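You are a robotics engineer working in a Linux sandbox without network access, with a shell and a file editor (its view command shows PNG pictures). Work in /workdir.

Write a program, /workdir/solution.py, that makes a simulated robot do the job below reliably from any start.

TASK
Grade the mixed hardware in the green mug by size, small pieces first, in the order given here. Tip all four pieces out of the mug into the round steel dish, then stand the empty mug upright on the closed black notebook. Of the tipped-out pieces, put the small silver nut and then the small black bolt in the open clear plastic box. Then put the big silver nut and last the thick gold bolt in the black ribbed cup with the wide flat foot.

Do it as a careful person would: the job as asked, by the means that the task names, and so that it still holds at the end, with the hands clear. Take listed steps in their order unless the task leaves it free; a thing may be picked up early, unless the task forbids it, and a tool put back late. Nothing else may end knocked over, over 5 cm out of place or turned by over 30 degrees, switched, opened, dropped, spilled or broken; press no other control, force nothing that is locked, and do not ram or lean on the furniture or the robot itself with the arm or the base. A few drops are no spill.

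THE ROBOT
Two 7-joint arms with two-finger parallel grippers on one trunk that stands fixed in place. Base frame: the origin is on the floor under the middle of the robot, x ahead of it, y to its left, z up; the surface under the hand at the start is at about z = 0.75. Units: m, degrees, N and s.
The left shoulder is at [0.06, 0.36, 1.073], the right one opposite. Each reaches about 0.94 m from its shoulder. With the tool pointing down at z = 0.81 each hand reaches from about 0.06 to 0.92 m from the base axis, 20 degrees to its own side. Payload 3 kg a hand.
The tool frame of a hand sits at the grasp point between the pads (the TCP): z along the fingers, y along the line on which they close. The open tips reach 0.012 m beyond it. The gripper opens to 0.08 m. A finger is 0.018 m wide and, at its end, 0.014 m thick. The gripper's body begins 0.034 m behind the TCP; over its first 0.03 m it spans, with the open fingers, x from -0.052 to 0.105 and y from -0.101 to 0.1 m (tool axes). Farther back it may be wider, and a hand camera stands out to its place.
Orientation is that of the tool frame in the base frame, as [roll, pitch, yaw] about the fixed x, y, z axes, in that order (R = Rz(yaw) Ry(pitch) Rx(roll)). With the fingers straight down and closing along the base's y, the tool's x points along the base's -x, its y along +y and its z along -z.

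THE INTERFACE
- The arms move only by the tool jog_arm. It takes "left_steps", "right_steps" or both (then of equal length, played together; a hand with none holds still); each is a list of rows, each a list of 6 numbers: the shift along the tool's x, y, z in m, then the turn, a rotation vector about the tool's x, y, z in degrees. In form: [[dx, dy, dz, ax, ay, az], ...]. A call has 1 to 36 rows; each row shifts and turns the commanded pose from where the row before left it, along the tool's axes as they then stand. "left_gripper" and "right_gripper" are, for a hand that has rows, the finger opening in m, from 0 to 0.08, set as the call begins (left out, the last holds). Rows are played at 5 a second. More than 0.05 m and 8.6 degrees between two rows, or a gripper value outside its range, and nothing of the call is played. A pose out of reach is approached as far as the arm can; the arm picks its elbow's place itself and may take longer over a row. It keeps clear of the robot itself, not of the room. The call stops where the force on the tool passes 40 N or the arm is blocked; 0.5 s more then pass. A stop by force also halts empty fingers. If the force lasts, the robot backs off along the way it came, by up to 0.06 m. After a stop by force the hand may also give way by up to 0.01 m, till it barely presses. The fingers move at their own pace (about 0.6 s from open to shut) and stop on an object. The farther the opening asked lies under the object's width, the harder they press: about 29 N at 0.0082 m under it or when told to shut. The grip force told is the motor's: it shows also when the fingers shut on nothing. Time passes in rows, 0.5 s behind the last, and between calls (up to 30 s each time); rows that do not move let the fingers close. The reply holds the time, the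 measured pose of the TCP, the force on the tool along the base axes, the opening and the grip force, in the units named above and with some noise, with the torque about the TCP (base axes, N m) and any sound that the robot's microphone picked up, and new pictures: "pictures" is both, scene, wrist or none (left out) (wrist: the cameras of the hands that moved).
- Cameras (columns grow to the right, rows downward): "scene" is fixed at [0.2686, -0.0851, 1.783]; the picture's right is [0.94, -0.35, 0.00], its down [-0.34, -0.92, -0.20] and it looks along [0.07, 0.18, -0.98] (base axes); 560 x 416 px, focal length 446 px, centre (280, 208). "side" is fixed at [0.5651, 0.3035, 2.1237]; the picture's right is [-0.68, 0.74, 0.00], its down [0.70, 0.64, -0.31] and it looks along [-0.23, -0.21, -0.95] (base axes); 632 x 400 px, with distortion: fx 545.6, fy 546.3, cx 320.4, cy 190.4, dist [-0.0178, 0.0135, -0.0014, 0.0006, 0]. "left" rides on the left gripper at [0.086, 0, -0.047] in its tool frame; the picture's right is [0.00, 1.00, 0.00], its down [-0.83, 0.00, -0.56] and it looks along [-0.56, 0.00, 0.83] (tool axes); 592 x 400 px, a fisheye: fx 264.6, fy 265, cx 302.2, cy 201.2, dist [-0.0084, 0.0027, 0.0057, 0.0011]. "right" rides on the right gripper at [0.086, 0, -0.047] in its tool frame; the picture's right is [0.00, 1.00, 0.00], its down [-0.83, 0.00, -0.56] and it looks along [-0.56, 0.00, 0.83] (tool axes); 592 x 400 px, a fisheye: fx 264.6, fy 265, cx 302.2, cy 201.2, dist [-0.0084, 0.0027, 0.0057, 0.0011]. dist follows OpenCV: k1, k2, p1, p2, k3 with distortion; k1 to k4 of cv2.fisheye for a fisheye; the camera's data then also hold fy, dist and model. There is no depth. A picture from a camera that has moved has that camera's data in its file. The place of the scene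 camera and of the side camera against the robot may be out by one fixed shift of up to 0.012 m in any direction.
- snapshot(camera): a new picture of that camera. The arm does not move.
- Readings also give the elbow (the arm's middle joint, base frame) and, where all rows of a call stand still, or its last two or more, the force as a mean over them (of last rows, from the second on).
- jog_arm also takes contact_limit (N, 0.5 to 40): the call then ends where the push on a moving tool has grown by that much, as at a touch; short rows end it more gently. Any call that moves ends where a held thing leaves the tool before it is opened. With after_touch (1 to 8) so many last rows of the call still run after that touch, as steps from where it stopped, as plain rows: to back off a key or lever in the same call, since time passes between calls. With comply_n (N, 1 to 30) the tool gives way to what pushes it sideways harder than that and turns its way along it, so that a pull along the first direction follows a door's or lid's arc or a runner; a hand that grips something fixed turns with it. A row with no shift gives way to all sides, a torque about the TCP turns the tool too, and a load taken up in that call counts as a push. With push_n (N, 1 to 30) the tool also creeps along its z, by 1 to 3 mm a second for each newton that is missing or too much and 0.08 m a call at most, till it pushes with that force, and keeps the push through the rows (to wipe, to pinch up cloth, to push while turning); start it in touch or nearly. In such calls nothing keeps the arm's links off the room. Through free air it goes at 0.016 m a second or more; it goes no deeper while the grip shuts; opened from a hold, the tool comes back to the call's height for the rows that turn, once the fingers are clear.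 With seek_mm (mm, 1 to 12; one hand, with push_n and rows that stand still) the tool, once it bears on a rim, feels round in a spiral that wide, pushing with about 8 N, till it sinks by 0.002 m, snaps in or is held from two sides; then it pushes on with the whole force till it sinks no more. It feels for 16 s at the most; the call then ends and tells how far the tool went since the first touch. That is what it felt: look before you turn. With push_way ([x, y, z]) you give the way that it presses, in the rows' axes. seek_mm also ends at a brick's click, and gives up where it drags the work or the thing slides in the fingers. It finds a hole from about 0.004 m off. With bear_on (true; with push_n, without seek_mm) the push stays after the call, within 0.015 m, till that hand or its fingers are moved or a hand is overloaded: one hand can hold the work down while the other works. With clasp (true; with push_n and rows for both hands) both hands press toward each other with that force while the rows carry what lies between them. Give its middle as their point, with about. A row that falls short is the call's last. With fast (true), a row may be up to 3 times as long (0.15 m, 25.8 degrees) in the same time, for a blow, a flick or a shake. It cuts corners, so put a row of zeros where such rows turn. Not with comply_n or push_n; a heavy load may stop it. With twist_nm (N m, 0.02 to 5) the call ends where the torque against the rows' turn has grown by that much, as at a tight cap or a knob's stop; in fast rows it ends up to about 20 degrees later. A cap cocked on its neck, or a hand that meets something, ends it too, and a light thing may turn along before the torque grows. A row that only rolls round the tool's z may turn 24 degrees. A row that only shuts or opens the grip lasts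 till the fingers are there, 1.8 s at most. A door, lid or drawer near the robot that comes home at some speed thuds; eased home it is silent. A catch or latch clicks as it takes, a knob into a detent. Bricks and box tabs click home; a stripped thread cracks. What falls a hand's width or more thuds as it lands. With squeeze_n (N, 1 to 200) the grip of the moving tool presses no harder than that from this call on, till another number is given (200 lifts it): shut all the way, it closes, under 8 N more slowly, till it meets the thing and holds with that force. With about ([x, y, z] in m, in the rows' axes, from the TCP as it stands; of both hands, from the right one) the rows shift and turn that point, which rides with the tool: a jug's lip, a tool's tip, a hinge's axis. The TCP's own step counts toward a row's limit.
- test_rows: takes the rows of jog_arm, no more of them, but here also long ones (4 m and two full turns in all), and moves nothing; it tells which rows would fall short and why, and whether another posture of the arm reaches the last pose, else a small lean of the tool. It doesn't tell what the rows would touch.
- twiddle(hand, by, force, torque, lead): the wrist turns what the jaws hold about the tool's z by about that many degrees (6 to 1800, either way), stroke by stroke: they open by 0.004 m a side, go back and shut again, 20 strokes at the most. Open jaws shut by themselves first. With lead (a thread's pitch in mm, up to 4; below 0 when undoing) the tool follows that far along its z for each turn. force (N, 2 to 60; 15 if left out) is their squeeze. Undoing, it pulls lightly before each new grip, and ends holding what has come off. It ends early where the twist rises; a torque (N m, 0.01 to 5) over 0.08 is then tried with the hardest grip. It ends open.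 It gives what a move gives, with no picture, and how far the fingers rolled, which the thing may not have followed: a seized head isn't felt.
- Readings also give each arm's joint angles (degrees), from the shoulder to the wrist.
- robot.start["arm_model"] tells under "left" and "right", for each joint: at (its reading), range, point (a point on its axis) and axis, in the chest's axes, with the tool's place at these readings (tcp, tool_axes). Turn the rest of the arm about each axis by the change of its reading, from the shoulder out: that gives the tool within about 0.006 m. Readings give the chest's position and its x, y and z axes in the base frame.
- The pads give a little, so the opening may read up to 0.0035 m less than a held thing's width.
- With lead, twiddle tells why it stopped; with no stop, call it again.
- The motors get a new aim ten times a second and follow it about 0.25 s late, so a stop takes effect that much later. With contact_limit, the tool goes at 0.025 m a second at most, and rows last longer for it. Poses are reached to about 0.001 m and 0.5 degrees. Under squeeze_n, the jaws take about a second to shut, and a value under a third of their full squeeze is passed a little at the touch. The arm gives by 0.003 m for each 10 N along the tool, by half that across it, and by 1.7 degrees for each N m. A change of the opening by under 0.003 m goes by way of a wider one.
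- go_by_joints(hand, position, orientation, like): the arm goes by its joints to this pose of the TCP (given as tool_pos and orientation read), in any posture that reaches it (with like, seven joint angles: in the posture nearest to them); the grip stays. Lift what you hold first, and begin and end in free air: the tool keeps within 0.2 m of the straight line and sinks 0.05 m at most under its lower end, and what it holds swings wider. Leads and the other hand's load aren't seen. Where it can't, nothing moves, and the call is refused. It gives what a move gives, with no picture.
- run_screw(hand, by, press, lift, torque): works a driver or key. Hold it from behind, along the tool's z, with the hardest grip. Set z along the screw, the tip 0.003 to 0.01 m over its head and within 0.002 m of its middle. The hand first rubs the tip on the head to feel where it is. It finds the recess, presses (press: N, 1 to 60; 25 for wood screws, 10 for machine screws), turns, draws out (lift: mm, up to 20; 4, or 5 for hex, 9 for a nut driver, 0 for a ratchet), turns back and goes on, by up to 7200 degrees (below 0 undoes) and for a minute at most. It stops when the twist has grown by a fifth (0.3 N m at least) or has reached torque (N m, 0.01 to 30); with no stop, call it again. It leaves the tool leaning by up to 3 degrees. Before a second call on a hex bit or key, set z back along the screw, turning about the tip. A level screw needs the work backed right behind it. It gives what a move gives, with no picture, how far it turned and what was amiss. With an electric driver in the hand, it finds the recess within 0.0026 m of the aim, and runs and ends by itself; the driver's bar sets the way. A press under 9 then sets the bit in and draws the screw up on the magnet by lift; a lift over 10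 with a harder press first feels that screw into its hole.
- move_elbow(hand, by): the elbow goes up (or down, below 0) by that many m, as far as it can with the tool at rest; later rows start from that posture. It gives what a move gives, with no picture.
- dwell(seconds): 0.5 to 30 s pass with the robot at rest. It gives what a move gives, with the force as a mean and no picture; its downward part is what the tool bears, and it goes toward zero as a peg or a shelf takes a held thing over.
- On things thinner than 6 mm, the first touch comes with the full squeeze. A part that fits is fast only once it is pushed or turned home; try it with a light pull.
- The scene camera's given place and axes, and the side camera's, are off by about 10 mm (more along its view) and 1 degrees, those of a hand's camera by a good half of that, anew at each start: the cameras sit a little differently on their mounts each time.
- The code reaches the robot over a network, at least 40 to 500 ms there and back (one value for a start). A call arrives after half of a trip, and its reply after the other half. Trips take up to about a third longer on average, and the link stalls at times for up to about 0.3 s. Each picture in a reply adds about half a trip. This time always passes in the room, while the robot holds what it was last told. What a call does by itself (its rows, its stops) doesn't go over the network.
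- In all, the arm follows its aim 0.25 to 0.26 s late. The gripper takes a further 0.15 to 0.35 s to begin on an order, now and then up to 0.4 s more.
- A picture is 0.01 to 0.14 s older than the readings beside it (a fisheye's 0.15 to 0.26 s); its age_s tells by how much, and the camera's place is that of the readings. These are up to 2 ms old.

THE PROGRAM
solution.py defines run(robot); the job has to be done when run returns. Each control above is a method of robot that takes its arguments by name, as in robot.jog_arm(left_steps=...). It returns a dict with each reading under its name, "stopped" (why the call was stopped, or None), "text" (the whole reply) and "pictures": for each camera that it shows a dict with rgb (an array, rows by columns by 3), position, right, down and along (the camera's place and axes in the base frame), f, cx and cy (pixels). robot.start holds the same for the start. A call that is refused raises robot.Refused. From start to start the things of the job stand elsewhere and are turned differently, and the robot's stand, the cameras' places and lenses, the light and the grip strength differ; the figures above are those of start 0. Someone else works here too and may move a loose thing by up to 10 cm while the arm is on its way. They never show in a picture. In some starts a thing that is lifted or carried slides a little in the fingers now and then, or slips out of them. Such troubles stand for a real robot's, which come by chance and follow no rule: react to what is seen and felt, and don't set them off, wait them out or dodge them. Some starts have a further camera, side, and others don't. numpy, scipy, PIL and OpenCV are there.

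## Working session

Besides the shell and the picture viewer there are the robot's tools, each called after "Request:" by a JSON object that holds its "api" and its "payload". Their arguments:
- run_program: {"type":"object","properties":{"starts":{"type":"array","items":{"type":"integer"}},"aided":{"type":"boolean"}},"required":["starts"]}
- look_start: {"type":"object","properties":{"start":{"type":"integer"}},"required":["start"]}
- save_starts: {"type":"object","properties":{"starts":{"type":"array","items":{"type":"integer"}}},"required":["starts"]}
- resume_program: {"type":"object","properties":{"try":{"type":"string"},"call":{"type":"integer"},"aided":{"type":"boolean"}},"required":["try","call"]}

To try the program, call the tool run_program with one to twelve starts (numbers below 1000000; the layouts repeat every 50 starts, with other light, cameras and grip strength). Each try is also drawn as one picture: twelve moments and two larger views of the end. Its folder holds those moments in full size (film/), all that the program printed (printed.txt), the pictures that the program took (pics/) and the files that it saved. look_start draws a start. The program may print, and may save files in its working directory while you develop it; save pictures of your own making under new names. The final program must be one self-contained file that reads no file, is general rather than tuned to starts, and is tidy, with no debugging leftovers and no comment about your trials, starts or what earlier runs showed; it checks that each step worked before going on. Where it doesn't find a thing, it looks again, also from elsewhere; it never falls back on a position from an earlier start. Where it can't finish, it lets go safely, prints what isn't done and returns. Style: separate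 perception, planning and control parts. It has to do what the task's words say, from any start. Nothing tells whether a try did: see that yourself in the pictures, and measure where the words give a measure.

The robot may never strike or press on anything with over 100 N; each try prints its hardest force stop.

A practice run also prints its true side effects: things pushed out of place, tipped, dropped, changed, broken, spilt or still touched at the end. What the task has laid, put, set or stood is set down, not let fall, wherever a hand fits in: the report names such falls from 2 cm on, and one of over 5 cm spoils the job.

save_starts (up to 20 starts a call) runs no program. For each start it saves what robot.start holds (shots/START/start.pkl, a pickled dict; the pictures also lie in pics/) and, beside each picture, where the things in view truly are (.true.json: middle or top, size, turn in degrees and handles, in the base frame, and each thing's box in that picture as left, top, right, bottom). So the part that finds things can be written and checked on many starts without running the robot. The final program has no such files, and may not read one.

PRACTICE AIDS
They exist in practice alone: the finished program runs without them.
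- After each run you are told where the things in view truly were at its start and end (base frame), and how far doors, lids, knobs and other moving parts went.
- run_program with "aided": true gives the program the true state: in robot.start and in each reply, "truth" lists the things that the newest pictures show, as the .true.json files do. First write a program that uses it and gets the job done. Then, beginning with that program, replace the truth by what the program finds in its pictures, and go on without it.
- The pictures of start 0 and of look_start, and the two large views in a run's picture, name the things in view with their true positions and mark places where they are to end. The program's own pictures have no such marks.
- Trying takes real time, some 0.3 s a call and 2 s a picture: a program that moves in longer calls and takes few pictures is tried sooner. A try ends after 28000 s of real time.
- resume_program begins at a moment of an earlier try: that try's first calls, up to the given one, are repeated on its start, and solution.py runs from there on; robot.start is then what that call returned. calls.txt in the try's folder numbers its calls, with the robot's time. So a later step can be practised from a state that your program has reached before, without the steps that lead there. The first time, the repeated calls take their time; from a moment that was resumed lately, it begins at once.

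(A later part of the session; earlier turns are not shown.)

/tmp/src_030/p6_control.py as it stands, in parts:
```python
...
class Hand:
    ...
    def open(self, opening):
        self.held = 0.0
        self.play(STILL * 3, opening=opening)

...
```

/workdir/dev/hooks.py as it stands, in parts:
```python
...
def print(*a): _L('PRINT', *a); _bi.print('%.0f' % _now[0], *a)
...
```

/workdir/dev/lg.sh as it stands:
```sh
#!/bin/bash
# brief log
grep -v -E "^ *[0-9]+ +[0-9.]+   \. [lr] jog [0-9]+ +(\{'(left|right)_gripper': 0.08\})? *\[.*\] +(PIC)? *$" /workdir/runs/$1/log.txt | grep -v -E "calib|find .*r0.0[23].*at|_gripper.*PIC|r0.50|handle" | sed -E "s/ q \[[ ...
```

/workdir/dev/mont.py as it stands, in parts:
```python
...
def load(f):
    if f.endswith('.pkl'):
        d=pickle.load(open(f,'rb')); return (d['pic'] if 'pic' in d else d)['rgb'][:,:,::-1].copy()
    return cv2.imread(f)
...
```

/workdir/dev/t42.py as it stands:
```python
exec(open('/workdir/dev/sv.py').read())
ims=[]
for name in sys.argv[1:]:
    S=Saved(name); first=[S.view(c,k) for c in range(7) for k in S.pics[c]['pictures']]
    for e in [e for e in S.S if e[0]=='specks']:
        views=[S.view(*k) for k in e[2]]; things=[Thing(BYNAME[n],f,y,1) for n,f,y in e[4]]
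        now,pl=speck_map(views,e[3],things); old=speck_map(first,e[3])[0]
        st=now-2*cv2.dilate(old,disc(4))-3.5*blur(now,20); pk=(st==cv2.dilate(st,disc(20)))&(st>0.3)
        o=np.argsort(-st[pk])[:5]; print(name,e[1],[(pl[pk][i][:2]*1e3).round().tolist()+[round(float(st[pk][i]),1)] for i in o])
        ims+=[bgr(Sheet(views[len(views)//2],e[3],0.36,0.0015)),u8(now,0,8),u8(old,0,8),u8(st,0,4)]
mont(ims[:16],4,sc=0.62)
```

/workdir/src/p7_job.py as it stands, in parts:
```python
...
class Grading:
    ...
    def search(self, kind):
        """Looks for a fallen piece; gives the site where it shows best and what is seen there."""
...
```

Request:
{"api": "run_program", "payload": {"starts": [271,288,289,307,282,303], "aided": true}}

```text
start 271: the program ran to its end; ended at 919 s after 253 calls; force stops 1, the hardest at 40 N; side effects: none; picture: runs/032_start271/film.png
truly, at the start (base frame, m): mug middle [0.35, -0.248, 0.797], turned -90.0 degrees; steel parts dish middle [0.417, 0.106, 0.771], turned 100.0 degrees; notebook middle [0.584, -0.142, 0.756], turned 92.0 degrees; six-millimetre nut middle [0.348, -0.248, 0.759], turned -90.0 degrees; spares box middle [0.337, 0.364, 0.78], turned 83.0 degrees; short five-millimetre bolt middle [0.331, -0.239, 0.76], turned -85.0 degrees; ten-millimetre nut middle [0.346, -0.212, 0.761], turned -90.0 degrees; ribbed end cap middle [0.738, 0.123, 0.762], turned 151.0 degrees; short eight-millimetre bolt middle [0.371, -0.234, 0.762], turned -90.0 degrees; yellow bolt middle [0.515, -0.29, 0.768], turned -78.0 degrees; yellow nut middle [0.515, -0.29, 0.764], turned -78.0 degrees; big silver bolt middle [0.55, -0.35, 0.771], turned -78.0 degrees; big silver nut middle [0.55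, -0.35, 0.765], turned -78.0 degrees; vented controller lid middle [0.559, 0.278, 0.784], turned -61.0 degrees; green circuit board middle [0.63, -0.45, 0.76], turned -82.0 degrees; black controller box middle [0.566, 0.281, 0.766], turned -69.0 degrees
truly, at the end (base frame, m): mug middle [0.57, -0.156, 0.81], turned -136.0 degrees; steel parts dish middle [0.417, 0.106, 0.771], turned 100.0 degrees; notebook middle [0.584, -0.142, 0.756], turned 92.0 degrees; spares box middle [0.338, 0.363, 0.78], turned 83.0 degrees; ten-millimetre nut middle [0.735, 0.121, 0.762], turned -35.0 degrees; ribbed end cap middle [0.738, 0.123, 0.762], turned 151.0 degrees; short eight-millimetre bolt middle [0.742, 0.131, 0.759], turned 148.0 degrees; soldering iron middle [0.644, -0.565, 0.793], turned -90.0 degrees; big silver bolt middle [0.55, -0.35, 0.771], turned -78.0 degrees; big silver nut middle [0.55, -0.35, 0.765], turned -78.0 degrees; yellow bolt middle [0.515, -0.29, 0.768], turned -78.0 degrees; yellow nut middle [0.515, -0.29, 0.764], turned -78.0 degrees; green circuit board middle [0.63, -0.45, 0.76], turned -82.0 degrees; soldering iron cord middle [0.581, -0.651, 0.757]; vented controller lid middle [0.559, 0.278, 0.784], turned -61.0 degrees; long six-millimetre bolt middle [0.645, 0.463, 0.754], turned 110.0 degrees
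truly, parts that move: controller power button slides from 0 (shut) to 2 (open) mm: -0 at the start, -0 to -0 on the way, -0 at the end; touch pad slides from 0 (shut) to 1 (open) mm: -0 at the start, -0 to -0 on the way, -0 at the end; ctrl key slides from 0 (shut) to 1 (open) mm: -0 at the start, -0 to -0 on the way, -0 at the end
172 the small silver nut is not in the clear box: it has slipped from the fingers; trying again
379 the small black bolt is not in the clear box: it has slipped from the fingers; trying again
611 the big silver nut is not in the black cup: it has slipped from the fingers; trying again
833 the thick gold bolt is not in the black cup: it has slipped from the fingers; trying again

start 288: the program ran to its end; ended at 790 s after 208 calls; force stops 0; side effects: none; picture: runs/032_start288/film.png
truly, at the start (base frame, m): mug middle [0.4, -0.248, 0.797], turned -90.0 degrees; steel parts dish middle [0.411, 0.035, 0.771], turned -30.0 degrees; notebook middle [0.643, -0.062, 0.756], turned -14.0 degrees; spares box middle [0.36, 0.248, 0.78], turned -12.0 degrees; short five-millimetre bolt middle [0.381, -0.239, 0.76], turned -85.0 degrees; ten-millimetre nut middle [0.396, -0.212, 0.761], turned -90.0 degrees; ribbed end cap middle [0.677, 0.15, 0.762], turned 161.0 degrees; short eight-millimetre bolt middle [0.421, -0.234, 0.762], turned -90.0 degrees; big silver bolt middle [0.6, -0.35, 0.771], turned -78.0 degrees; big silver nut middle [0.6, -0.35, 0.765], turned -78.0 degrees; yellow bolt middle [0.565, -0.29, 0.768], turned -78.0 degrees; yellow nut middle [0.565, -0.29, 0.764], turned -78.0 degrees; green circuit board middle [0.68, -0.45, 0.76], turned -82.0 degrees; soldering iron middle [0.694, -0.565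, 0.793], turned -90.0 degrees; vented controller lid middle [0.609, 0.278, 0.784], turned -61.0 degrees
truly, at the end (base frame, m): mug middle [0.634, -0.075, 0.81], turned -127.0 degrees; steel parts dish middle [0.411, 0.035, 0.771], turned -30.0 degrees; notebook middle [0.643, -0.062, 0.756], turned -14.0 degrees; six-millimetre nut middle [0.372, 0.242, 0.759], turned -65.0 degrees; spares box middle [0.36, 0.248, 0.78], turned -12.0 degrees; short five-millimetre bolt middle [0.346, 0.252, 0.757], turned 96.0 degrees; ten-millimetre nut middle [0.679, 0.15, 0.758], turned -78.0 degrees; ribbed end cap middle [0.677, 0.15, 0.762], turned 161.0 degrees; short eight-millimetre bolt middle [0.676, 0.155, 0.766], turned -154.0 degrees; soldering iron middle [0.694, -0.565, 0.793], turned -90.0 degrees; big silver bolt middle [0.6, -0.35, 0.771], turned -78.0 degrees; big silver nut middle [0.6, -0.35, 0.765], turned -78.0 degrees; yellow bolt middle [0.565, -0.29, 0.768], turned -78.0 degrees; yellow nut middle [0.565, -0.29, 0.764], turned -78.0 degrees; vented controller lid middle [0.609, 0.278, 0.784], turned -61.0 degrees; soldering iron cord middle [0.631, -0.651, 0.757]
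truly, parts that move: controller power button slides from 0 (shut) to 2 (open) mm: -0 at the start, -0 to -0 on the way, -0 at the end; touch pad slides from 0 (shut) to 1 (open) mm: -0 at the start, -0 to -0 on the way, -0 at the end
177 the small silver nut is not in the clear box: it has slipped from the fingers; trying again
332 the small black bolt is not in the clear box: it has slipped from the fingers; trying again
395 the small black bolt is not in the clear box: the small black bolt cannot be gripped where it lies; trying again
525 the big silver nut is not in the black cup: it has slipped from the fingers; trying again
677 the thick gold bolt is not in the black cup: it has slipped from the fingers; trying again

start 289: the program ran to its end; ended at 863 s after 229 calls; force stops 0; side effects: none; picture: runs/032_start289/film.png
truly, at the start (base frame, m): mug middle [0.35, -0.248, 0.797], turned -90.0 degrees; steel parts dish middle [0.338, -0.027, 0.771], turned 111.0 degrees; notebook middle [0.608, -0.15, 0.756], turned -6.0 degrees; six-millimetre nut middle [0.348, -0.248, 0.759], turned -90.0 degrees; spares box middle [0.379, 0.392, 0.78], turned -21.0 degrees; short five-millimetre bolt middle [0.331, -0.239, 0.76], turned -85.0 degrees; ten-millimetre nut middle [0.346, -0.212, 0.761], turned -90.0 degrees; ribbed end cap middle [0.497, 0.068, 0.762], turned 101.0 degrees; short eight-millimetre bolt middle [0.371, -0.234, 0.762], turned -90.0 degrees; yellow bolt middle [0.515, -0.29, 0.768], turned -78.0 degrees; yellow nut middle [0.515, -0.29, 0.764], turned -78.0 degrees; big silver bolt middle [0.55, -0.35, 0.771], turned -78.0 degrees; big silver nut middle [0.55, -0.35, 0.765], turned -78.0 degrees; green circuit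 board middle [0.63, -0.45, 0.76], turned -82.0 degrees; soldering iron middle [0.644, -0.565, 0.793], turned -90.0 degrees; medium spanner middle [0.75, -0.18, 0.754], turned -90.0 degrees
truly, at the end (base frame, m): mug middle [0.598, -0.159, 0.81], turned -136.0 degrees; steel parts dish middle [0.332, -0.035, 0.771], turned 120.0 degrees; notebook middle [0.608, -0.15, 0.756], turned -6.0 degrees; spares box middle [0.379, 0.392, 0.78], turned -21.0 degrees; ten-millimetre nut middle [0.496, 0.065, 0.758], turned 27.0 degrees; ribbed end cap middle [0.498, 0.069, 0.762], turned 100.0 degrees; short eight-millimetre bolt middle [0.506, 0.075, 0.764], turned 75.0 degrees; soldering iron middle [0.644, -0.565, 0.793], turned -90.0 degrees; big silver bolt middle [0.55, -0.35, 0.771], turned -78.0 degrees; big silver nut middle [0.55, -0.35, 0.765], turned -78.0 degrees; yellow bolt middle [0.515, -0.29, 0.768], turned -78.0 degrees; yellow nut middle [0.515, -0.29, 0.764], turned -78.0 degrees; green circuit board middle [0.63, -0.45, 0.76], turned -82.0 degrees; vented controller lid middle [0.559, 0.278, 0.784], turned -61.0 degrees; soldering iron cord middle [0.581, -0.651, 0.757]; long six-millimetre bolt middle [0.646, 0.462, 0.754], turned 110.0 degrees
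truly, parts that move: touch pad slides from 0 (shut) to 1 (open) mm: -0 at the start, -0 to -0 on the way, -0 at the end; controller power button slides from 0 (shut) to 2 (open) mm: -0 at the start, -0 to -0 on the way, -0 at the end
229 the small silver nut is not in the clear box: it has slipped from the fingers; trying again
386 the small black bolt is not in the clear box: it has slipped from the fingers; trying again
548 the big silver nut is not in the black cup: it has slipped from the fingers; trying again
686 the thick gold bolt is not in the black cup: the fingers have missed the thick gold bolt; trying again
731 the thick gold bolt is not in the black cup: it has slipped from the fingers; trying again

start 307: the program ran to its end; ended at 818 s after 217 calls; force stops 0; side effects: none; picture: runs/032_start307/film.png
truly, at the start (base frame, m): mug middle [0.35, -0.248, 0.797], turned -90.0 degrees; steel parts dish middle [0.317, -0.054, 0.771], turned -124.0 degrees; notebook middle [0.587, -0.151, 0.756], turned -82.0 degrees; spares box middle [0.325, 0.25, 0.78], turned -124.0 degrees; short five-millimetre bolt middle [0.331, -0.239, 0.76], turned -85.0 degrees; ten-millimetre nut middle [0.346, -0.212, 0.761], turned -90.0 degrees; ribbed end cap middle [0.686, 0.034, 0.762], turned -4.0 degrees; short eight-millimetre bolt middle [0.371, -0.234, 0.762], turned -90.0 degrees; vented controller lid middle [0.559, 0.278, 0.784], turned -61.0 degrees; yellow bolt middle [0.515, -0.29, 0.768], turned -78.0 degrees; yellow nut middle [0.515, -0.29, 0.764], turned -78.0 degrees; big silver bolt middle [0.55, -0.35, 0.771], turned -78.0 degrees; big silver nut middle [0.55, -0.35, 0.765], turned -78.0 degrees; black controller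 box middle [0.566, 0.281, 0.766], turned -69.0 degrees; small black pot middle [0.84, 0.073, 0.767], turned -90.0 degrees; long six-millimetre bolt middle [0.868, 0.19, 0.754], turned 143.0 degrees
truly, at the end (base frame, m): mug middle [0.577, -0.162, 0.81], turned -134.0 degrees; steel parts dish middle [0.317, -0.054, 0.771], turned -125.0 degrees; notebook middle [0.587, -0.151, 0.756], turned -82.0 degrees; spares box middle [0.325, 0.25, 0.78], turned -124.0 degrees; short five-millimetre bolt middle [0.311, 0.235, 0.757], turned -40.0 degrees; ten-millimetre nut middle [0.692, 0.022, 0.758], turned 22.0 degrees; ribbed end cap middle [0.686, 0.033, 0.762], turned -4.0 degrees; short eight-millimetre bolt middle [0.686, 0.035, 0.765], turned -74.0 degrees; soldering iron middle [0.644, -0.565, 0.793], turned -90.0 degrees; big silver bolt middle [0.55, -0.35, 0.771], turned -78.0 degrees; big silver nut middle [0.55, -0.35, 0.765], turned -78.0 degrees; yellow bolt middle [0.515, -0.29, 0.768], turned -78.0 degrees; yellow nut middle [0.515, -0.29, 0.764], turned -78.0 degrees; green circuit board middle [0.63, -0.45, 0.76], turned -82.0 degrees; soldering iron cord middle [0.581, -0.651, 0.757]; vented controller lid middle [0.559, 0.278, 0.784], turned -61.0 degrees
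truly, parts that move: controller power button slides from 0 (shut) to 2 (open) mm: -0 at the start, -0 to -0 on the way, -0 at the end; touch pad slides from 0 (shut) to 1 (open) mm: -0 at the start, -0 to -0 on the way, -0 at the end
177 the small silver nut is not in the clear box: it has slipped from the fingers; trying again
318 the small black bolt is not in the clear box: the fingers have missed the big silver nut; trying again
405 the small black bolt is not in the clear box: it has slipped from the fingers; trying again
556 the big silver nut is not in the black cup: it has slipped from the fingers; trying again
705 the thick gold bolt is not in the black cup: it has slipped from the fingers; trying again

start 282: the program ran to its end; ended at 2645 s after 710 calls; force stops 3, the hardest at 71 N; side effects: spares box was pushed out of place; picture: runs/032_start282/film.png
truly, at the start (base frame, m): mug middle [0.35, -0.248, 0.797], turned -90.0 degrees; steel parts dish middle [0.327, -0.008, 0.771], turned 73.0 degrees; notebook middle [0.556, -0.179, 0.756], turned -86.0 degrees; spares box middle [0.339, 0.309, 0.78], turned 52.0 degrees; short five-millimetre bolt middle [0.331, -0.239, 0.76], turned -85.0 degrees; ten-millimetre nut middle [0.346, -0.212, 0.761], turned -90.0 degrees; ribbed end cap middle [0.791, -0.034, 0.762], turned 113.0 degrees; short eight-millimetre bolt middle [0.371, -0.234, 0.762], turned -90.0 degrees; big silver bolt middle [0.55, -0.35, 0.771], turned -78.0 degrees; big silver nut middle [0.55, -0.35, 0.765], turned -78.0 degrees; yellow bolt middle [0.515, -0.29, 0.768], turned -78.0 degrees; yellow nut middle [0.515, -0.29, 0.764], turned -78.0 degrees; soldering iron middle [0.644, -0.565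, 0.793], turned -90.0 degrees; green circuit board middle [0.63, -0.45, 0.76], turned -82.0 degrees; soldering iron rest middle [0.65, -0.565, 0.778], turned -90.0 degrees; small black pot middle [0.839, 0.073, 0.767], turned -90.0 degrees
truly, at the end (base frame, m): mug middle [0.544, -0.191, 0.81], turned -137.0 degrees; steel parts dish middle [0.327, -0.008, 0.771], turned 73.0 degrees; notebook middle [0.556, -0.179, 0.756], turned -86.0 degrees; spares box middle [0.444, 0.312, 0.78], turned 37.0 degrees; short five-millimetre bolt middle [0.397, 0.314, 0.757], turned 41.0 degrees; ten-millimetre nut middle [0.536, -0.031, 0.754], turned 141.0 degrees; ribbed end cap middle [0.791, -0.034, 0.762], turned 113.0 degrees; short eight-millimetre bolt middle [0.353, 0.004, 0.769], turned 114.0 degrees; soldering iron middle [0.644, -0.565, 0.793], turned -90.0 degrees; big silver bolt middle [0.55, -0.35, 0.771], turned -78.0 degrees; big silver nut middle [0.55, -0.35, 0.765], turned -78.0 degrees; yellow bolt middle [0.515, -0.29, 0.768], turned -78.0 degrees; yellow nut middle [0.515, -0.29, 0.764], turned -78.0 degrees; green circuit board middle [0.63, -0.45, 0.76], turned -82.0 degrees; soldering iron cord middle [0.581, -0.651, 0.757]; vented controller lid middle [0.56, 0.278, 0.784], turned -60.0 degrees
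truly, parts that move: controller power button slides from 0 (shut) to 2 (open) mm: -0 at the start, -0 to -0 on the way, -0 at the end; touch pad slides from 0 (shut) to 1 (open) mm: -0 at the start, -0 to -0 on the way, -0 at the end; space key slides from 0 (shut) to 1 (open) mm: -0 at the start, -0 to -0 on the way, -0 at the end; ctrl key slides from 0 (shut) to 1 (open) mm: -0 at the start, -0 to -0 on the way, -0 at the end; alt key slides from 0 (shut) to 1 (open) mm: -0 at the start, -0 to -0 on the way, -0 at the end
ver nut is not in the black cup: the arm has fallen short; trying again
761 the big silver nut is not in the black cup: the big silver nut cannot be gripped where it lies; trying again
854 the big silver nut is not in the black cup: the big silver nut cannot be gripped where it lies; trying again
956 the big silver nut is not in the black cup: the big silver nut cannot be gripped where it lies; trying again
1003 the big silver nut is not in the black cup: the big silver nut cannot be gripped where it lies; trying again
1101 the big silver nut is not in the black cup: the big silver nut cannot be gripped where it lies; trying again
1221 the big silver nut is not in the black cup: the big silver nut cannot be gripped where it lies; trying again
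1300 the big silver nut is not in the black cup: the big silver nut cannot be gripped where it lies; trying again
1430 the big silver nut is not in the black cup: the big silver nut cannot be gripped where it lies; trying again
1520 the big silver nut is not in the black cup: the big silver nut cannot be gripped where it lies; trying again
1623 the big silver nut is not in the black cup: the big silver nut cannot be gripped where it lies; trying again
1705 the big silver nut is not in the black cup: the big silver nut cannot be gripped where it lies; trying again
1806 the big silver nut is not in the black cup: the big silver nut cannot be gripped where it lies; trying again
1903 the big silver nut is not in the black cup: the big silver nut cannot be gripped where it lies; trying again
1994 the big silver nut is not in the black cup: the big silver nut cannot be gripped where it lies; trying again
2089 the big silver nut is not in the black cup: the big silver nut cannot be gripped where it lies; trying again
2199 the big silver nut is not in the black cup: the big silver nut cannot be gripped where it lies; trying again
2359 the big silver nut is not in the black cup: the big silver nut cannot be gripped where it lies; trying again
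2445 the big silver nut is not in the black cup: the big silver nut cannot be gripped where it lies; trying again
2548 the big silver nut is not in the black cup: the big silver nut cannot be gripped where it lies; trying again
2635 the big silver nut is not in the black cup: the big silver nut cannot be gripped where it lies; trying again
2635 Stopped: the big silver nut is not in the black cup. Not done: put the big silver nut in the black cup; put the thick gold bolt in the black cup.

start 303: the program ran to its end; ended at 2007 s after 550 calls; force stops 7, the hardest at 57 N; side effects: spares box was pushed out of place; spares box is still touched; picture: runs/032_start303/film.png
truly, at the start (base frame, m): mug middle [0.35, -0.298, 0.797], turned -90.0 degrees; steel parts dish middle [0.4, 0.067, 0.771], turned -92.0 degrees; notebook middle [0.636, -0.178, 0.756], turned 1.0 degrees; six-millimetre nut middle [0.348, -0.298, 0.759], turned -90.0 degrees; spares box middle [0.378, 0.37, 0.78], turned -122.0 degrees; short five-millimetre bolt middle [0.331, -0.289, 0.76], turned -85.0 degrees; ten-millimetre nut middle [0.346, -0.262, 0.761], turned -90.0 degrees; ribbed end cap middle [0.59, 0.078, 0.762], turned -143.0 degrees; short eight-millimetre bolt middle [0.371, -0.284, 0.762], turned -90.0 degrees; vented controller lid middle [0.559, 0.228, 0.784], turned -61.0 degrees; black controller box middle [0.566, 0.231, 0.766], turned -69.0 degrees; small black pot middle [0.84, 0.023, 0.767], turned -90.0 degrees; long six-millimetre bolt middle [0.868, 0.14, 0.754], turned 143.0 degrees; six-millimetre washer middle [0.877, 0.072, 0.751], turned -65.0 degrees; six-millimetre washer middle [0.889, 0.092, 0.751], turned -90.0 degrees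; short six-millimetre bolt middle [0.901, 0.176, 0.754], turned 157.0 degrees
truly, at the end (base frame, m): mug middle [0.626, -0.192, 0.81], turned -141.0 degrees; steel parts dish middle [0.423, 0.036, 0.771], turned -91.0 degrees; notebook middle [0.636, -0.178, 0.756], turned 1.0 degrees; six-millimetre nut middle [0.192, 0.169, 0.746], turned 138.0 degrees; spares box middle [0.144, 0.198, 0.77], turned 125.0 degrees; short five-millimetre bolt middle [0.178, 0.146, 0.747], turned 48.0 degrees; ten-millimetre nut middle [0.531, 0.074, 0.758], turned 148.0 degrees; ribbed end cap middle [0.59, 0.078, 0.762], turned -143.0 degrees; short eight-millimetre bolt middle [0.385, 0.025, 0.769], turned 151.0 degrees; big silver bolt middle [0.55, -0.4, 0.771], turned -78.0 degrees; big silver nut middle [0.55, -0.4, 0.765], turned -78.0 degrees; yellow bolt middle [0.515, -0.34, 0.768], turned -78.0 degrees; yellow nut middle [0.515, -0.34, 0.764], turned -78.0 degrees; soldering iron middle [0.644, -0.615, 0.793], turned -90.0 degrees; green circuit board middle [0.63, -0.5, 0.76], turned -82.0 degrees; soldering iron cord middle [0.581, -0.701, 0.757]
truly, parts that move: controller power button slides from 0 (shut) to 2 (open) mm: -0 at the start, -0 to -0 on the way, -0 at the end; touch pad slides from 0 (shut) to 1 (open) mm: -0 at the start, -0 to -0 on the way, -0 at the end
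the big silver nut is not in the black cup: it has slipped from the fingers; trying again
896 the big silver nut is not in the black cup: the big silver nut cannot be gripped where it lies; trying again
1015 the big silver nut is not in the black cup: the big silver nut cannot be gripped where it lies; trying again
1141 the big silver nut is not in the black cup: the big silver nut cannot be gripped where it lies; trying again
1261 the big silver nut is not in the black cup: the big silver nut cannot be gripped where it lies; trying again
1394 the big silver nut is not in the black cup: the big silver nut cannot be gripped where it lies; trying again
1468 the big silver nut is not in the black cup: the big silver nut cannot be gripped where it lies; trying again
1478 the big silver nut is not in the black cup: the arm has fallen short; trying again
1607 the big silver nut is not in the black cup: the big silver nut cannot be gripped where it lies; trying again
1783 the big silver nut is not in the black cup: the arm was stopped; trying again
1801 the big silver nut is not in the black cup: the arm has fallen short; trying again
1815 the big silver nut is not in the black cup: the arm has fallen short; trying again
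1867 the big silver nut is not in the black cup: the arm has fallen short; trying again
1886 the big silver nut is not in the black cup: the arm has fallen short; trying again
1900 the big silver nut is not in the black cup: the arm has fallen short; trying again
1908 the big silver nut is not in the black cup: the arm has fallen short; trying again
1922 the big silver nut is not in the black cup: the arm has fallen short; trying again
1935 the big silver nut is not in the black cup: the arm has fallen short; trying again
1942 the big silver nut is not in the black cup: the arm has fallen short; trying again
1950 the big silver nut is not in the black cup: the arm has fallen short; trying again
1960 the big silver nut is not in the black cup: the arm has fallen short; trying again
1969 the big silver nut is not in the black cup: the arm has fallen short; trying again
1983 the big silver nut is not in the black cup: the arm has fallen short; trying again
1997 the big silver nut is not in the black cup: the arm has fallen short; trying again
2000 Stopped: the big silver nut is not in the black cup. Not done: put the big silver nut in the black cup; put the thick gold bolt in the black cup.
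2006 The left hand is not clear: the arm has fallen short.
```

```bash
cd /workdir; for r in 282 303; do echo == $r; grep -E "SPECKS|FAULT|PRINT|piece (table|black cup).*|force on the tool pa|blocked|go_" runs/032_start$r/log.txt | sed -E 's/ q \[/ q[/; s/ +/ /g; s/the big silver nut is not in the black cup//' | cut -c1-190 | head -42; done
```

```text
== 282
 35 154.8 FAULT drop small silver nut 0.6
 40 164.4 PRINT the small silver nut is not in the clear box: it has slipped from the fingers; trying again
 50 202.2 SPECKS 5 [[333.0, 202.0], [64.0, 268.0]] 1.2s
 55 218.6 piece table | small silver nut 0.46 tilt 6 at [-1.2 -1.3 3.1] err [ 0.5 -1.3 1.3]
 92 338.9 FAULT drop small black bolt 0.4
 97 348.0 PRINT the small black bolt is not in the clear box: it has slipped from the fingers; trying again
107 386.9 SPECKS 5 [[315.0, 118.0], [66.0, 268.0]] 1.2s
112 404.2 piece table | small black bolt 1.21 tilt 94 at [ 5.5 -5.9 3.6] err [ 1.1 -0.6 0.8]
135 483.3 FAULT drop big silver nut 0.45
140 494.8 PRINT : it has slipped from the fingers; trying again
144 508.7 SPECKS 4 [] 1.3s
151 539.6 piece black cup | big silver nut UNSEEN true [-256. 3.8 0.8]
161 580.0 PRINT : the big silver nut cannot be gripped where it lies; trying again
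171 620.1 SPECKS 5 [[75.0, 270.0], [74.0, 447.0], [45.0, 477.0], [-21.0, 487.0]] 1.3s
176 636.6 . l jog 11 {'left_gripper': 0.08} [221.3 271.9 835.3] w75.2 f [-1.4 -1.5 4.9] q[-43 -82 106 152 50 101 -94] PIC stopped in row 10 (left hand): the force on the tool passed its limi
190 655.6 PRINT : the big silver nut cannot be gripped where it lies; trying again
196 662.8 PRINT : the arm has fallen short; trying again
198 667.0 . l go_ 0 [474.5 292.6 999.9] w79.8 f [ 0.3 -0.1 -0.7] q[ 3 -16 6 148 2 49 -2] 
208 702.4 SPECKS 5 [[66.0, 267.0], [75.0, 447.0]] 1.2s
225 761.2 piece black cup | big silver nut 0.19 tilt 89 at [-24.2 -1.5 9.7] err [231.8 -5.3 8.9]
225 761.2 PRINT : the big silver nut cannot be gripped where it lies; trying again
235 803.0 SPECKS 5 [[65.0, 267.0]] 1.2s
248 853.7 piece black cup | big silver nut UNSEEN true [-256. 3.8 0.8]
248 853.7 PRINT : the big silver nut cannot be gripped where it lies; trying again
258 897.0 SPECKS 5 [[75.0, 270.0], [73.0, 447.0]] 1.4s
275 956.5 piece black cup | big silver nut UNSEEN true [-256. 3.8 0.8]
275 956.5 PRINT : the big silver nut cannot be gripped where it lies; trying again
286 1002.8 PRINT : the big silver nut cannot be gripped where it lies; trying again
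296 1043.3 SPECKS 5 [[65.0, 266.0], [-35.0, 289.0]] 1.3s
302 1057.9 . l jog 8 [308.1 261.3 837.7] w79.4 f [0.2 2. 5.4] q[ -76 -71 98 146 62 105 -187] stopped in row 6 (left hand): the force on the tool passed its limit a
312 1101.4 piece black cup | big silver nut UNSEEN true [-256. 3.8 0.8]
312 1101.4 PRINT : the big silver nut cannot be gripped where it lies; trying again
328 1168.8 SPECKS 5 [[73.0, 268.0], [-23.0, 481.0]] 1.2s
344 1221.3 piece black cup | big silver nut UNSEEN true [-256. 3.8 0.8]
344 1221.3 PRINT : the big silver nut cannot be gripped where it lies; trying again
354 1263.7 SPECKS 5 [[73.0, 268.0], [73.0, 447.0]] 1.4s
368 1300.5 piece black cup | big silver nut UNSEEN true [-256. 3.8 0.8]
368 1300.5 PRINT : the big silver nut cannot be gripped where it lies; trying again
378 1345.3 SPECKS 5 [[81.0, 273.0], [73.0, 447.0], [45.0, 479.0]] 1.3s
391 1376.8 . l go_ 0 [380.3 631.7 999.4] w79.8 f [-0.1 0. -0.2] q[-33 -17 -7 148 -3 48 2] 
402 1429.5 piece black cup | big silver nut 0.19 tilt 90 at [-24.4 1.2 9.6] err [231.6 -2.6 8.8]
402 1429.5 PRINT : the big silver nut cannot be gripped where it lies; trying again
== 303
 36 172.6 PRINT the small silver nut is not in the clear box: the fingers have missed the big silver nut; trying again
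 44 209.7 . l jog 15 {'push_n': 3} [373.7 69.4 785. ] w0.0 f [-0.5 -0.6 -0.1] q[ 18 20 20 148 -26 14 27] stopped in row 15 (left hand): the force on the tool passed its limit 
 73 328.8 FAULT drop small silver nut 0.4
 78 339.6 PRINT the small silver nut is not in the clear box: it has slipped from the fingers; trying again
 88 380.2 SPECKS 5 [[370.0, 209.0]] 1.4s
 93 399.4 piece table | small silver nut 0.48 tilt 3 at [-3. -5.4 2.7] err [-1.1 -0.1 0.8]
116 486.4 FAULT drop small black bolt 0.6
121 497.9 PRINT the small black bolt is not in the clear box: it has slipped from the fingers; trying again
131 541.9 SPECKS 5 [[387.0, 255.0]] 1.2s
136 561.3 piece table | small black bolt 1.19 tilt 93 at [ 8. -1.4 3.3] err [-0.5 -0.8 0.4]
142 579.2 PRINT the small black bolt is not in the clear box: the fingers have missed the small black bolt; trying again
147 599.4 SPECKS 5 [[384.0, 255.0]] 1.3s
152 619.0 piece table | small black bolt 1.20 tilt 93 at [ 7.7 -3.4 3.4] err [-0.3 -0.7 0.5]
158 635.7 PRINT the small black bolt is not in the clear box: the fingers have missed the small black bolt; trying again
163 656.0 SPECKS 5 [[386.0, 260.0]] 1.3s
168 675.1 piece table | small black bolt 1.14 tilt 93 at [ 6.9 -5.3 3.5] err [-0.3 -0.1 0.6]
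191 759.9 FAULT drop big silver nut 0.7
196 772.1 PRINT : it has slipped from the fingers; trying again
201 792.9 piece black cup | big silver nut UNSEEN true [-58.2 -3.2 4.9]
206 812.4 SPECKS 5 [[534.0, 78.0], [480.0, 266.0]] 1.4s
211 831.9 piece table | big silver nut 0.22 tilt 88 at [-4.1 -4.3 8.5] err [-0.9 -0.1 0.6]
216 851.2 piece table | big silver nut UNSEEN true [ 50.8 -191.7 7.9]
226 895.5 PRINT : the big silver nut cannot be gripped where it lies; trying again
236 942.6 SPECKS 5 [[67.0, 451.0], [217.0, 469.0]] 1.4s
244 971.4 piece table | big silver nut UNSEEN true [ 314.3 -394.5 7.9]
254 1015.3 piece black cup | big silver nut UNSEEN true [-58.2 -3.2 4.9]
254 1015.3 PRINT : the big silver nut cannot be gripped where it lies; trying again
264 1060.7 SPECKS 5 [[66.0, 450.0], [63.0, 268.0], [515.0, 217.0]] 1.2s
276 1098.1 piece table | big silver nut UNSEEN true [ 16.1 -143.2 7.9]
286 1140.6 piece black cup | big silver nut UNSEEN true [-58.2 -3.2 4.9]
286 1140.6 PRINT : the big silver nut cannot be gripped where it lies; trying again
294 1176.5 . l go_ 0 [ 479.6 337.4 1000.5] w80.1 f [-0.5 -0.3 0.4] q[ -6 -17 10 148 4 49 -3] 
298 1191.0 SPECKS 5 [[64.0, 268.0], [68.0, 448.0]] 1.5s
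301 1202.0 . l jog 8 [400.9 305.3 819.4] w80.1 f [0.4 1. 0.8] q[-129 -50 126 121 44 105 -208] stopped in row 8 (left hand): the force on the tool passed its limit a
305 1215.8 . l jog 10 [206.9 466.7 819.5] w80.1 f [-0.1 0.3 -0.3] q[-123 -80 116 140 39 107 -53] stopped in row 3 (left hand): the arm was blocked (forearm on somethin
315 1260.6 piece black cup | big silver nut UNSEEN true [-58.2 -3.2 4.9]
315 1260.6 PRINT : the big silver nut cannot be gripped where it lies; trying again
334 1348.5 SPECKS 5 [[67.0, 451.0], [62.0, 269.0]] 1.5s
349 1394.4 piece black cup | big silver nut UNSEEN true [-58.2 -3.2 4.9]
349 1394.4 PRINT : the big silver nut cannot be gripped where it lies; trying again
359 1439.8 SPECKS 5 [[67.0, 451.0], [64.0, 266.0], [529.0, 178.0]] 1.5s
362 1448.0 . l jog 7 [306.5 324.6 842.5] w80.1 f [0.4 0.1 0.3] q[-65 -82 100 151 55 93 51] stopped in row 6 (left hand): the force on the tool passed its limit a
```

View /workdir/runs/032_start303/film.png

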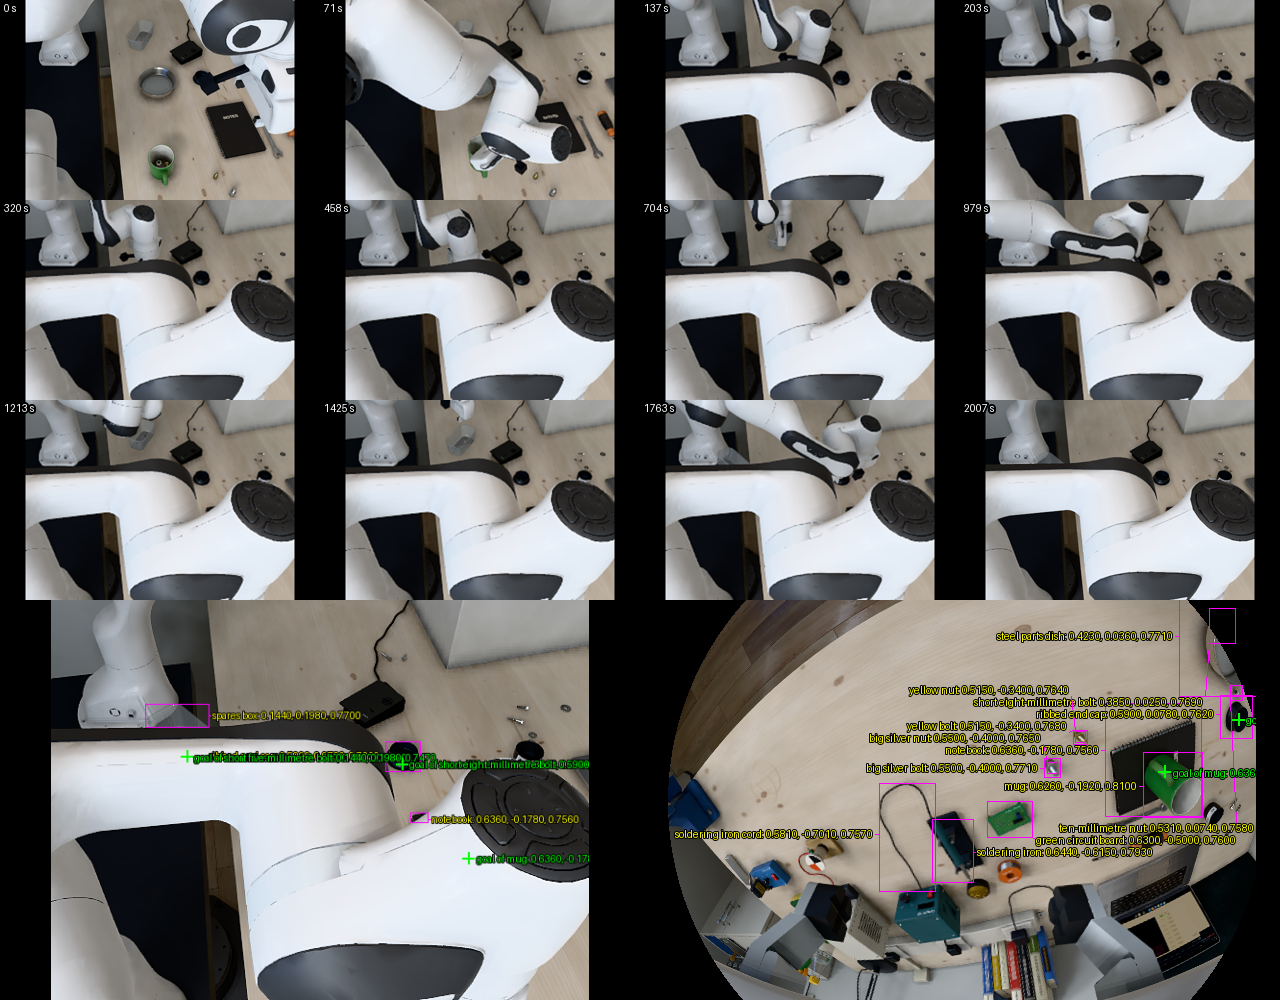

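```bash
cd /workdir; cat > dev/t43.py <<'E'
import glob,re,numpy as np,collections
D=collections.defaultdict(lambda:([],[],[]))
for f in sorted(glob.glob('/workdir/runs/0[2-9][0-9]_*/log.txt')):
    for l in open(f):
        m=re.search(r'piece (.*) \| (.*?) (UNSEEN|[0-9.]+) (?:tilt.*err|true) \[([^\]]*)\]',l)
        if not m or m[1]=='steel dish': continue
        e=np.array(m[4].split(),float); k=(m[1],m[2])
        if m[3]=='UNSEEN':
            if np.hypot(*e[:2])<(25 if m[1]!='clear box' else 45): D[k][2].append(f.split('/')[3]+':'+l.split()[0])
        else: D[k][int(np.hypot(*e[:2])>8)].append(float(m[3]))
for k,(t,fa,u) in sorted(D.items()):
    print(k,'true n%d'%len(t),np.round(np.percentile(t,[0,3,10,50]),2) if t else '','false n%d'%len(fa),np.round(np.percentile(fa,[0,50,90,100]),2) if fa else '','unseen',u[:4])
E
python3 dev/t43.py; sed -i 's/ims\[:16\]/[ims[i] for i in range(len(ims)) if i\/\/4 in SEL]/; s/^ims=\[\]/ims=[]; SEL=eval(os.environ.get("SEL","range(4)"))/' dev/t42.py; SEL="(2,3,24,25)" OMP_NUM_THREADS=1 python3 dev/t42.py 032_start282 | head -5 | cut -c1-170
```

```text
('black cup', 'big silver nut') true n159 [0.24 0.27 0.3  0.46] false n5 [0.18 0.19 0.24 0.26] unseen []
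('black cup', 'thick gold bolt') true n78 [0.83 0.88 0.95 1.08] false n0  unseen []
('clear box', 'big silver nut') true n0  false n30 [0.16 0.22 0.26 0.3 ] unseen []
('clear box', 'small black bolt') true n110 [0.7  0.85 0.89 1.03] false n0  unseen []
('clear box', 'small silver nut') true n198 [0.21 0.24 0.26 0.35] false n0  unseen []
('table', 'big silver nut') true n6 [0.22 0.23 0.24 0.39] false n8 [0.18 0.21 0.24 0.28] unseen []
('table', 'small black bolt') true n10 [1.08 1.09 1.11 1.19] false n0  unseen []
('table', 'small silver nut') true n9 [0.26 0.28 0.32 0.39] false n14 [0.22 0.24 0.31 0.37] unseen []
('table', 'thick gold bolt') true n6 [0.69 0.72 0.77 0.94] false n0  unseen []
032_start282 50 [[333.0, 202.0, 8.7], [64.0, 268.0, 2.1], [73.0, 448.0, 1.1], [676.0, 259.0, 0.6]]
032_start282 107 [[315.0, 118.0, 33.1], [66.0, 268.0, 2.3], [72.0, 448.0, 1.0], [676.0, 259.0, 0.7]]
032_start282 144 [[660.0, -168.0, 1.2], [663.0, -219.0, 0.8]]
032_start282 171 [[75.0, 270.0, 8.1], [74.0, 447.0, 5.3], [45.0, 477.0, 1.8], [-21.0, 487.0, 1.7], [575.0, 199.0, 0.3]]
032_start282 208 [[66.0, 267.0, 8.1], [75.0, 447.0, 1.6]]
```

View /tmp/a.png

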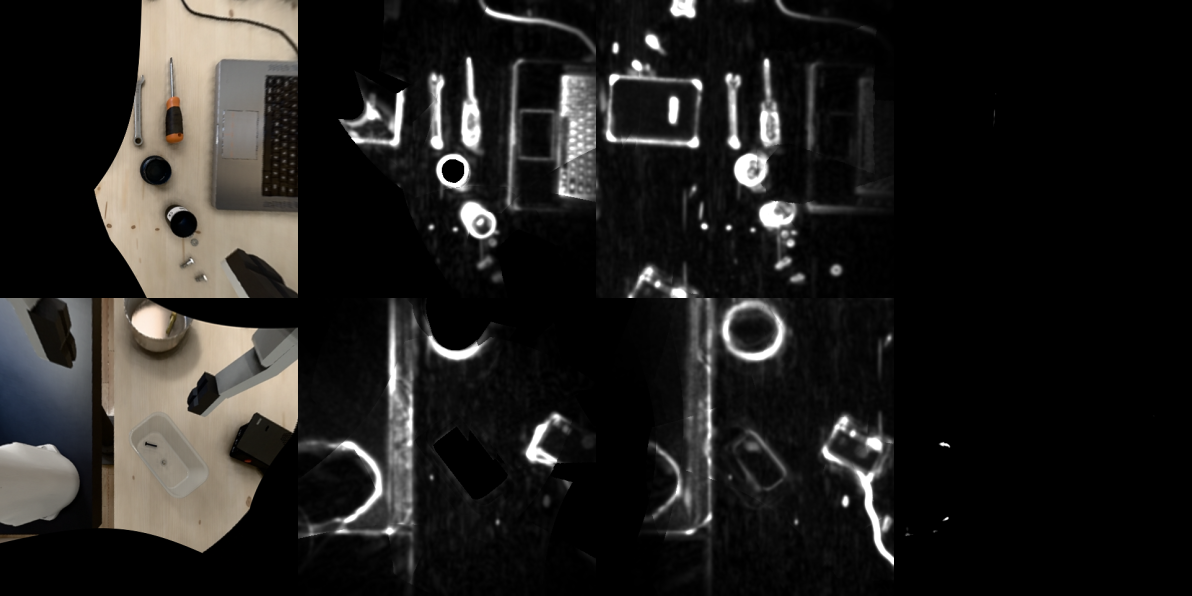

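```bash
cd /workdir; bash dev/lg.sh 032_start303 130 | awk '$1>=136 && $1<=173' | grep -v SPECKS | head -24; grep -h "piece black cup | big" runs/0[23]*/log.txt | grep -v UNSEEN | python3 -c "
import sys,re,numpy as np
T=[];F=[]
for l in sys.stdin:
    a,e=[np.array(x.split(),float) for x in re.findall(r'\[([^\]]*)\]',l)]
    (F if np.hypot(*e[:2])>8 else T).append(np.hypot(*a[:2]))
print(np.sort(T)[-8:].round(1),np.sort(F).round(1))"
cat > dev/t44.py <<'E'
import glob,pickle,numpy as np,sys
for f in sorted(glob.glob('/workdir/runs/029*/saved.pkl')+glob.glob('/workdir/runs/032*/saved.pkl')+glob.glob('/workdir/runs/030_start256/saved.pkl')):
    P=[s for s in pickle.load(open(f,'rb')) if s[0]=='pic']
    z=np.array([p[2]['left_elbow'][2] for p in P]); i=z.argmin(); zr=min(p[2]['right_elbow'][2] for p in P)
    print(f.split('/')[3],'low elbow %.2f'%z[i],np.round(P[i][2]['left_tool_pos'],2),np.round(P[i][2]['left_elbow'],2),'right %.2f'%zr)
E
python3 dev/t44.py
```

```text
136 piece table | black bolt 1.19 tilt 93 at [8. -1.4 3.3] err [-0.5 -0.8 0.4]
136 grasp black bolt firm cost 6.6 width 12.5 open 24.0 at [404.2 247.8 765.4] lean 16 0.6s
138 . l 2 c: 3.0 [404.7 248.3 772.5] w24.3 
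139 . l 5 c: 3.0 [403.3 247.5 765.9] w24.3 
140 . l 3 g: 0.0 [403.8 247.8 768. ] w0.0 
141 . l 3 g: 0.0240 [403.6 247.6 768.2] w24.2 
142 PRINT the black bolt is not in the clear box: the fingers have missed the small black bolt; trying again
152 piece table | black bolt 1.20 tilt 93 at [7.7 -3.4 3.4] err [-0.3 -0.7 0.5]
152 grasp black bolt cost 9.9 width 11.5 open 23.5 at [403.3 240.3 765.4] lean 16 0.9s
154 . l 2 c: 3.0 [404.5 240.2 771.6] w23.5 
155 . l 5 c: 3.0 [404.3 242.2 764.6] w23.5 
156 . l 3 g: 0.0 [405.3 241.3 766.2] w0.0 
157 . l 3 g: 0.0234 [405.1 241.1 766.4] w23.2 
158 PRINT the black bolt is not in the clear box: the fingers have missed the small black bolt; trying again
168 piece table | black bolt 1.14 tilt 93 at [6.9 -5.3 3.5] err [-0.3 -0.1 0.6]
168 grasp black bolt firm cost 7.5 width 11.7 open 26.2 at [396. 249.5 766. ] lean 24 0.5s
170 . l 2 c: 3.0 [395.9 249.3 773.9] w26.1 
171 . l 5 c: 3.0 [395.3 249.7 766.5] w26.1 
172 . l 3 g: 0.0 [395.4 249.7 766.7] w4.0 
[13.8 14.8 16.  16.4 16.6 17.4 18.5 19.2] [18.4 20.8 23.2 24.2 24.4]
029_start230 low elbow 1.12 [0.81 0.09 0.81] [0.34 0.19 1.12] right 1.30
029_start231 low elbow 1.14 [ 0.7  -0.    0.81] [0.29 0.14 1.14] right 1.30
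029_start232 low elbow 1.10 [ 0.84 -0.    0.81] [0.34 0.2  1.1 ] right 1.30
029_start233 low elbow 1.10 [0.87 0.18 0.81] [0.36 0.23 1.1 ] right 1.30
029_start234 low elbow 1.18 [0.74 0.11 0.81] [0.34 0.24 1.18] right 1.27
029_start235 low elbow 1.24 [0.58 0.1  0.81] [0.19 0.11 1.24] right 1.30
029_start236 low elbow 1.10 [0.82 0.16 0.81] [0.34 0.2  1.1 ] right 1.29
029_start237 low elbow 1.11 [0.89 0.12 0.81] [0.38 0.29 1.11] right 1.24
029_start238 low elbow 1.22 [0.71 0.15 0.81] [0.34 0.28 1.22] right 1.27
029_start239 low elbow 1.29 [0.69 0.16 0.97] [0.29 0.29 1.29] right 1.30
030_start256 low elbow 1.07 [0.78 0.05 0.81] [0.39 0.34 1.07] right 1.30
032_start271 low elbow 1.04 [0.21 0.28 0.91] [-0.17  0.13  1.04] right 1.31
032_start282 low elbow 1.01 [0.17 0.3  0.85] [-0.16  0.13  1.01] right 1.30
032_start288 low elbow 1.12 [0.71 0.16 0.81] [0.28 0.12 1.12] right 1.28
032_start289 low elbow 1.29 [0.7  0.16 0.96] [0.28 0.27 1.29] right 1.30
032_start303 low elbow 1.02 [0.24 0.32 0.87] [-0.13  0.1   1.02] right 1.30
032_start307 low elbow 1.16 [0.72 0.02 0.81] [0.34 0.23 1.16] right 1.30
```

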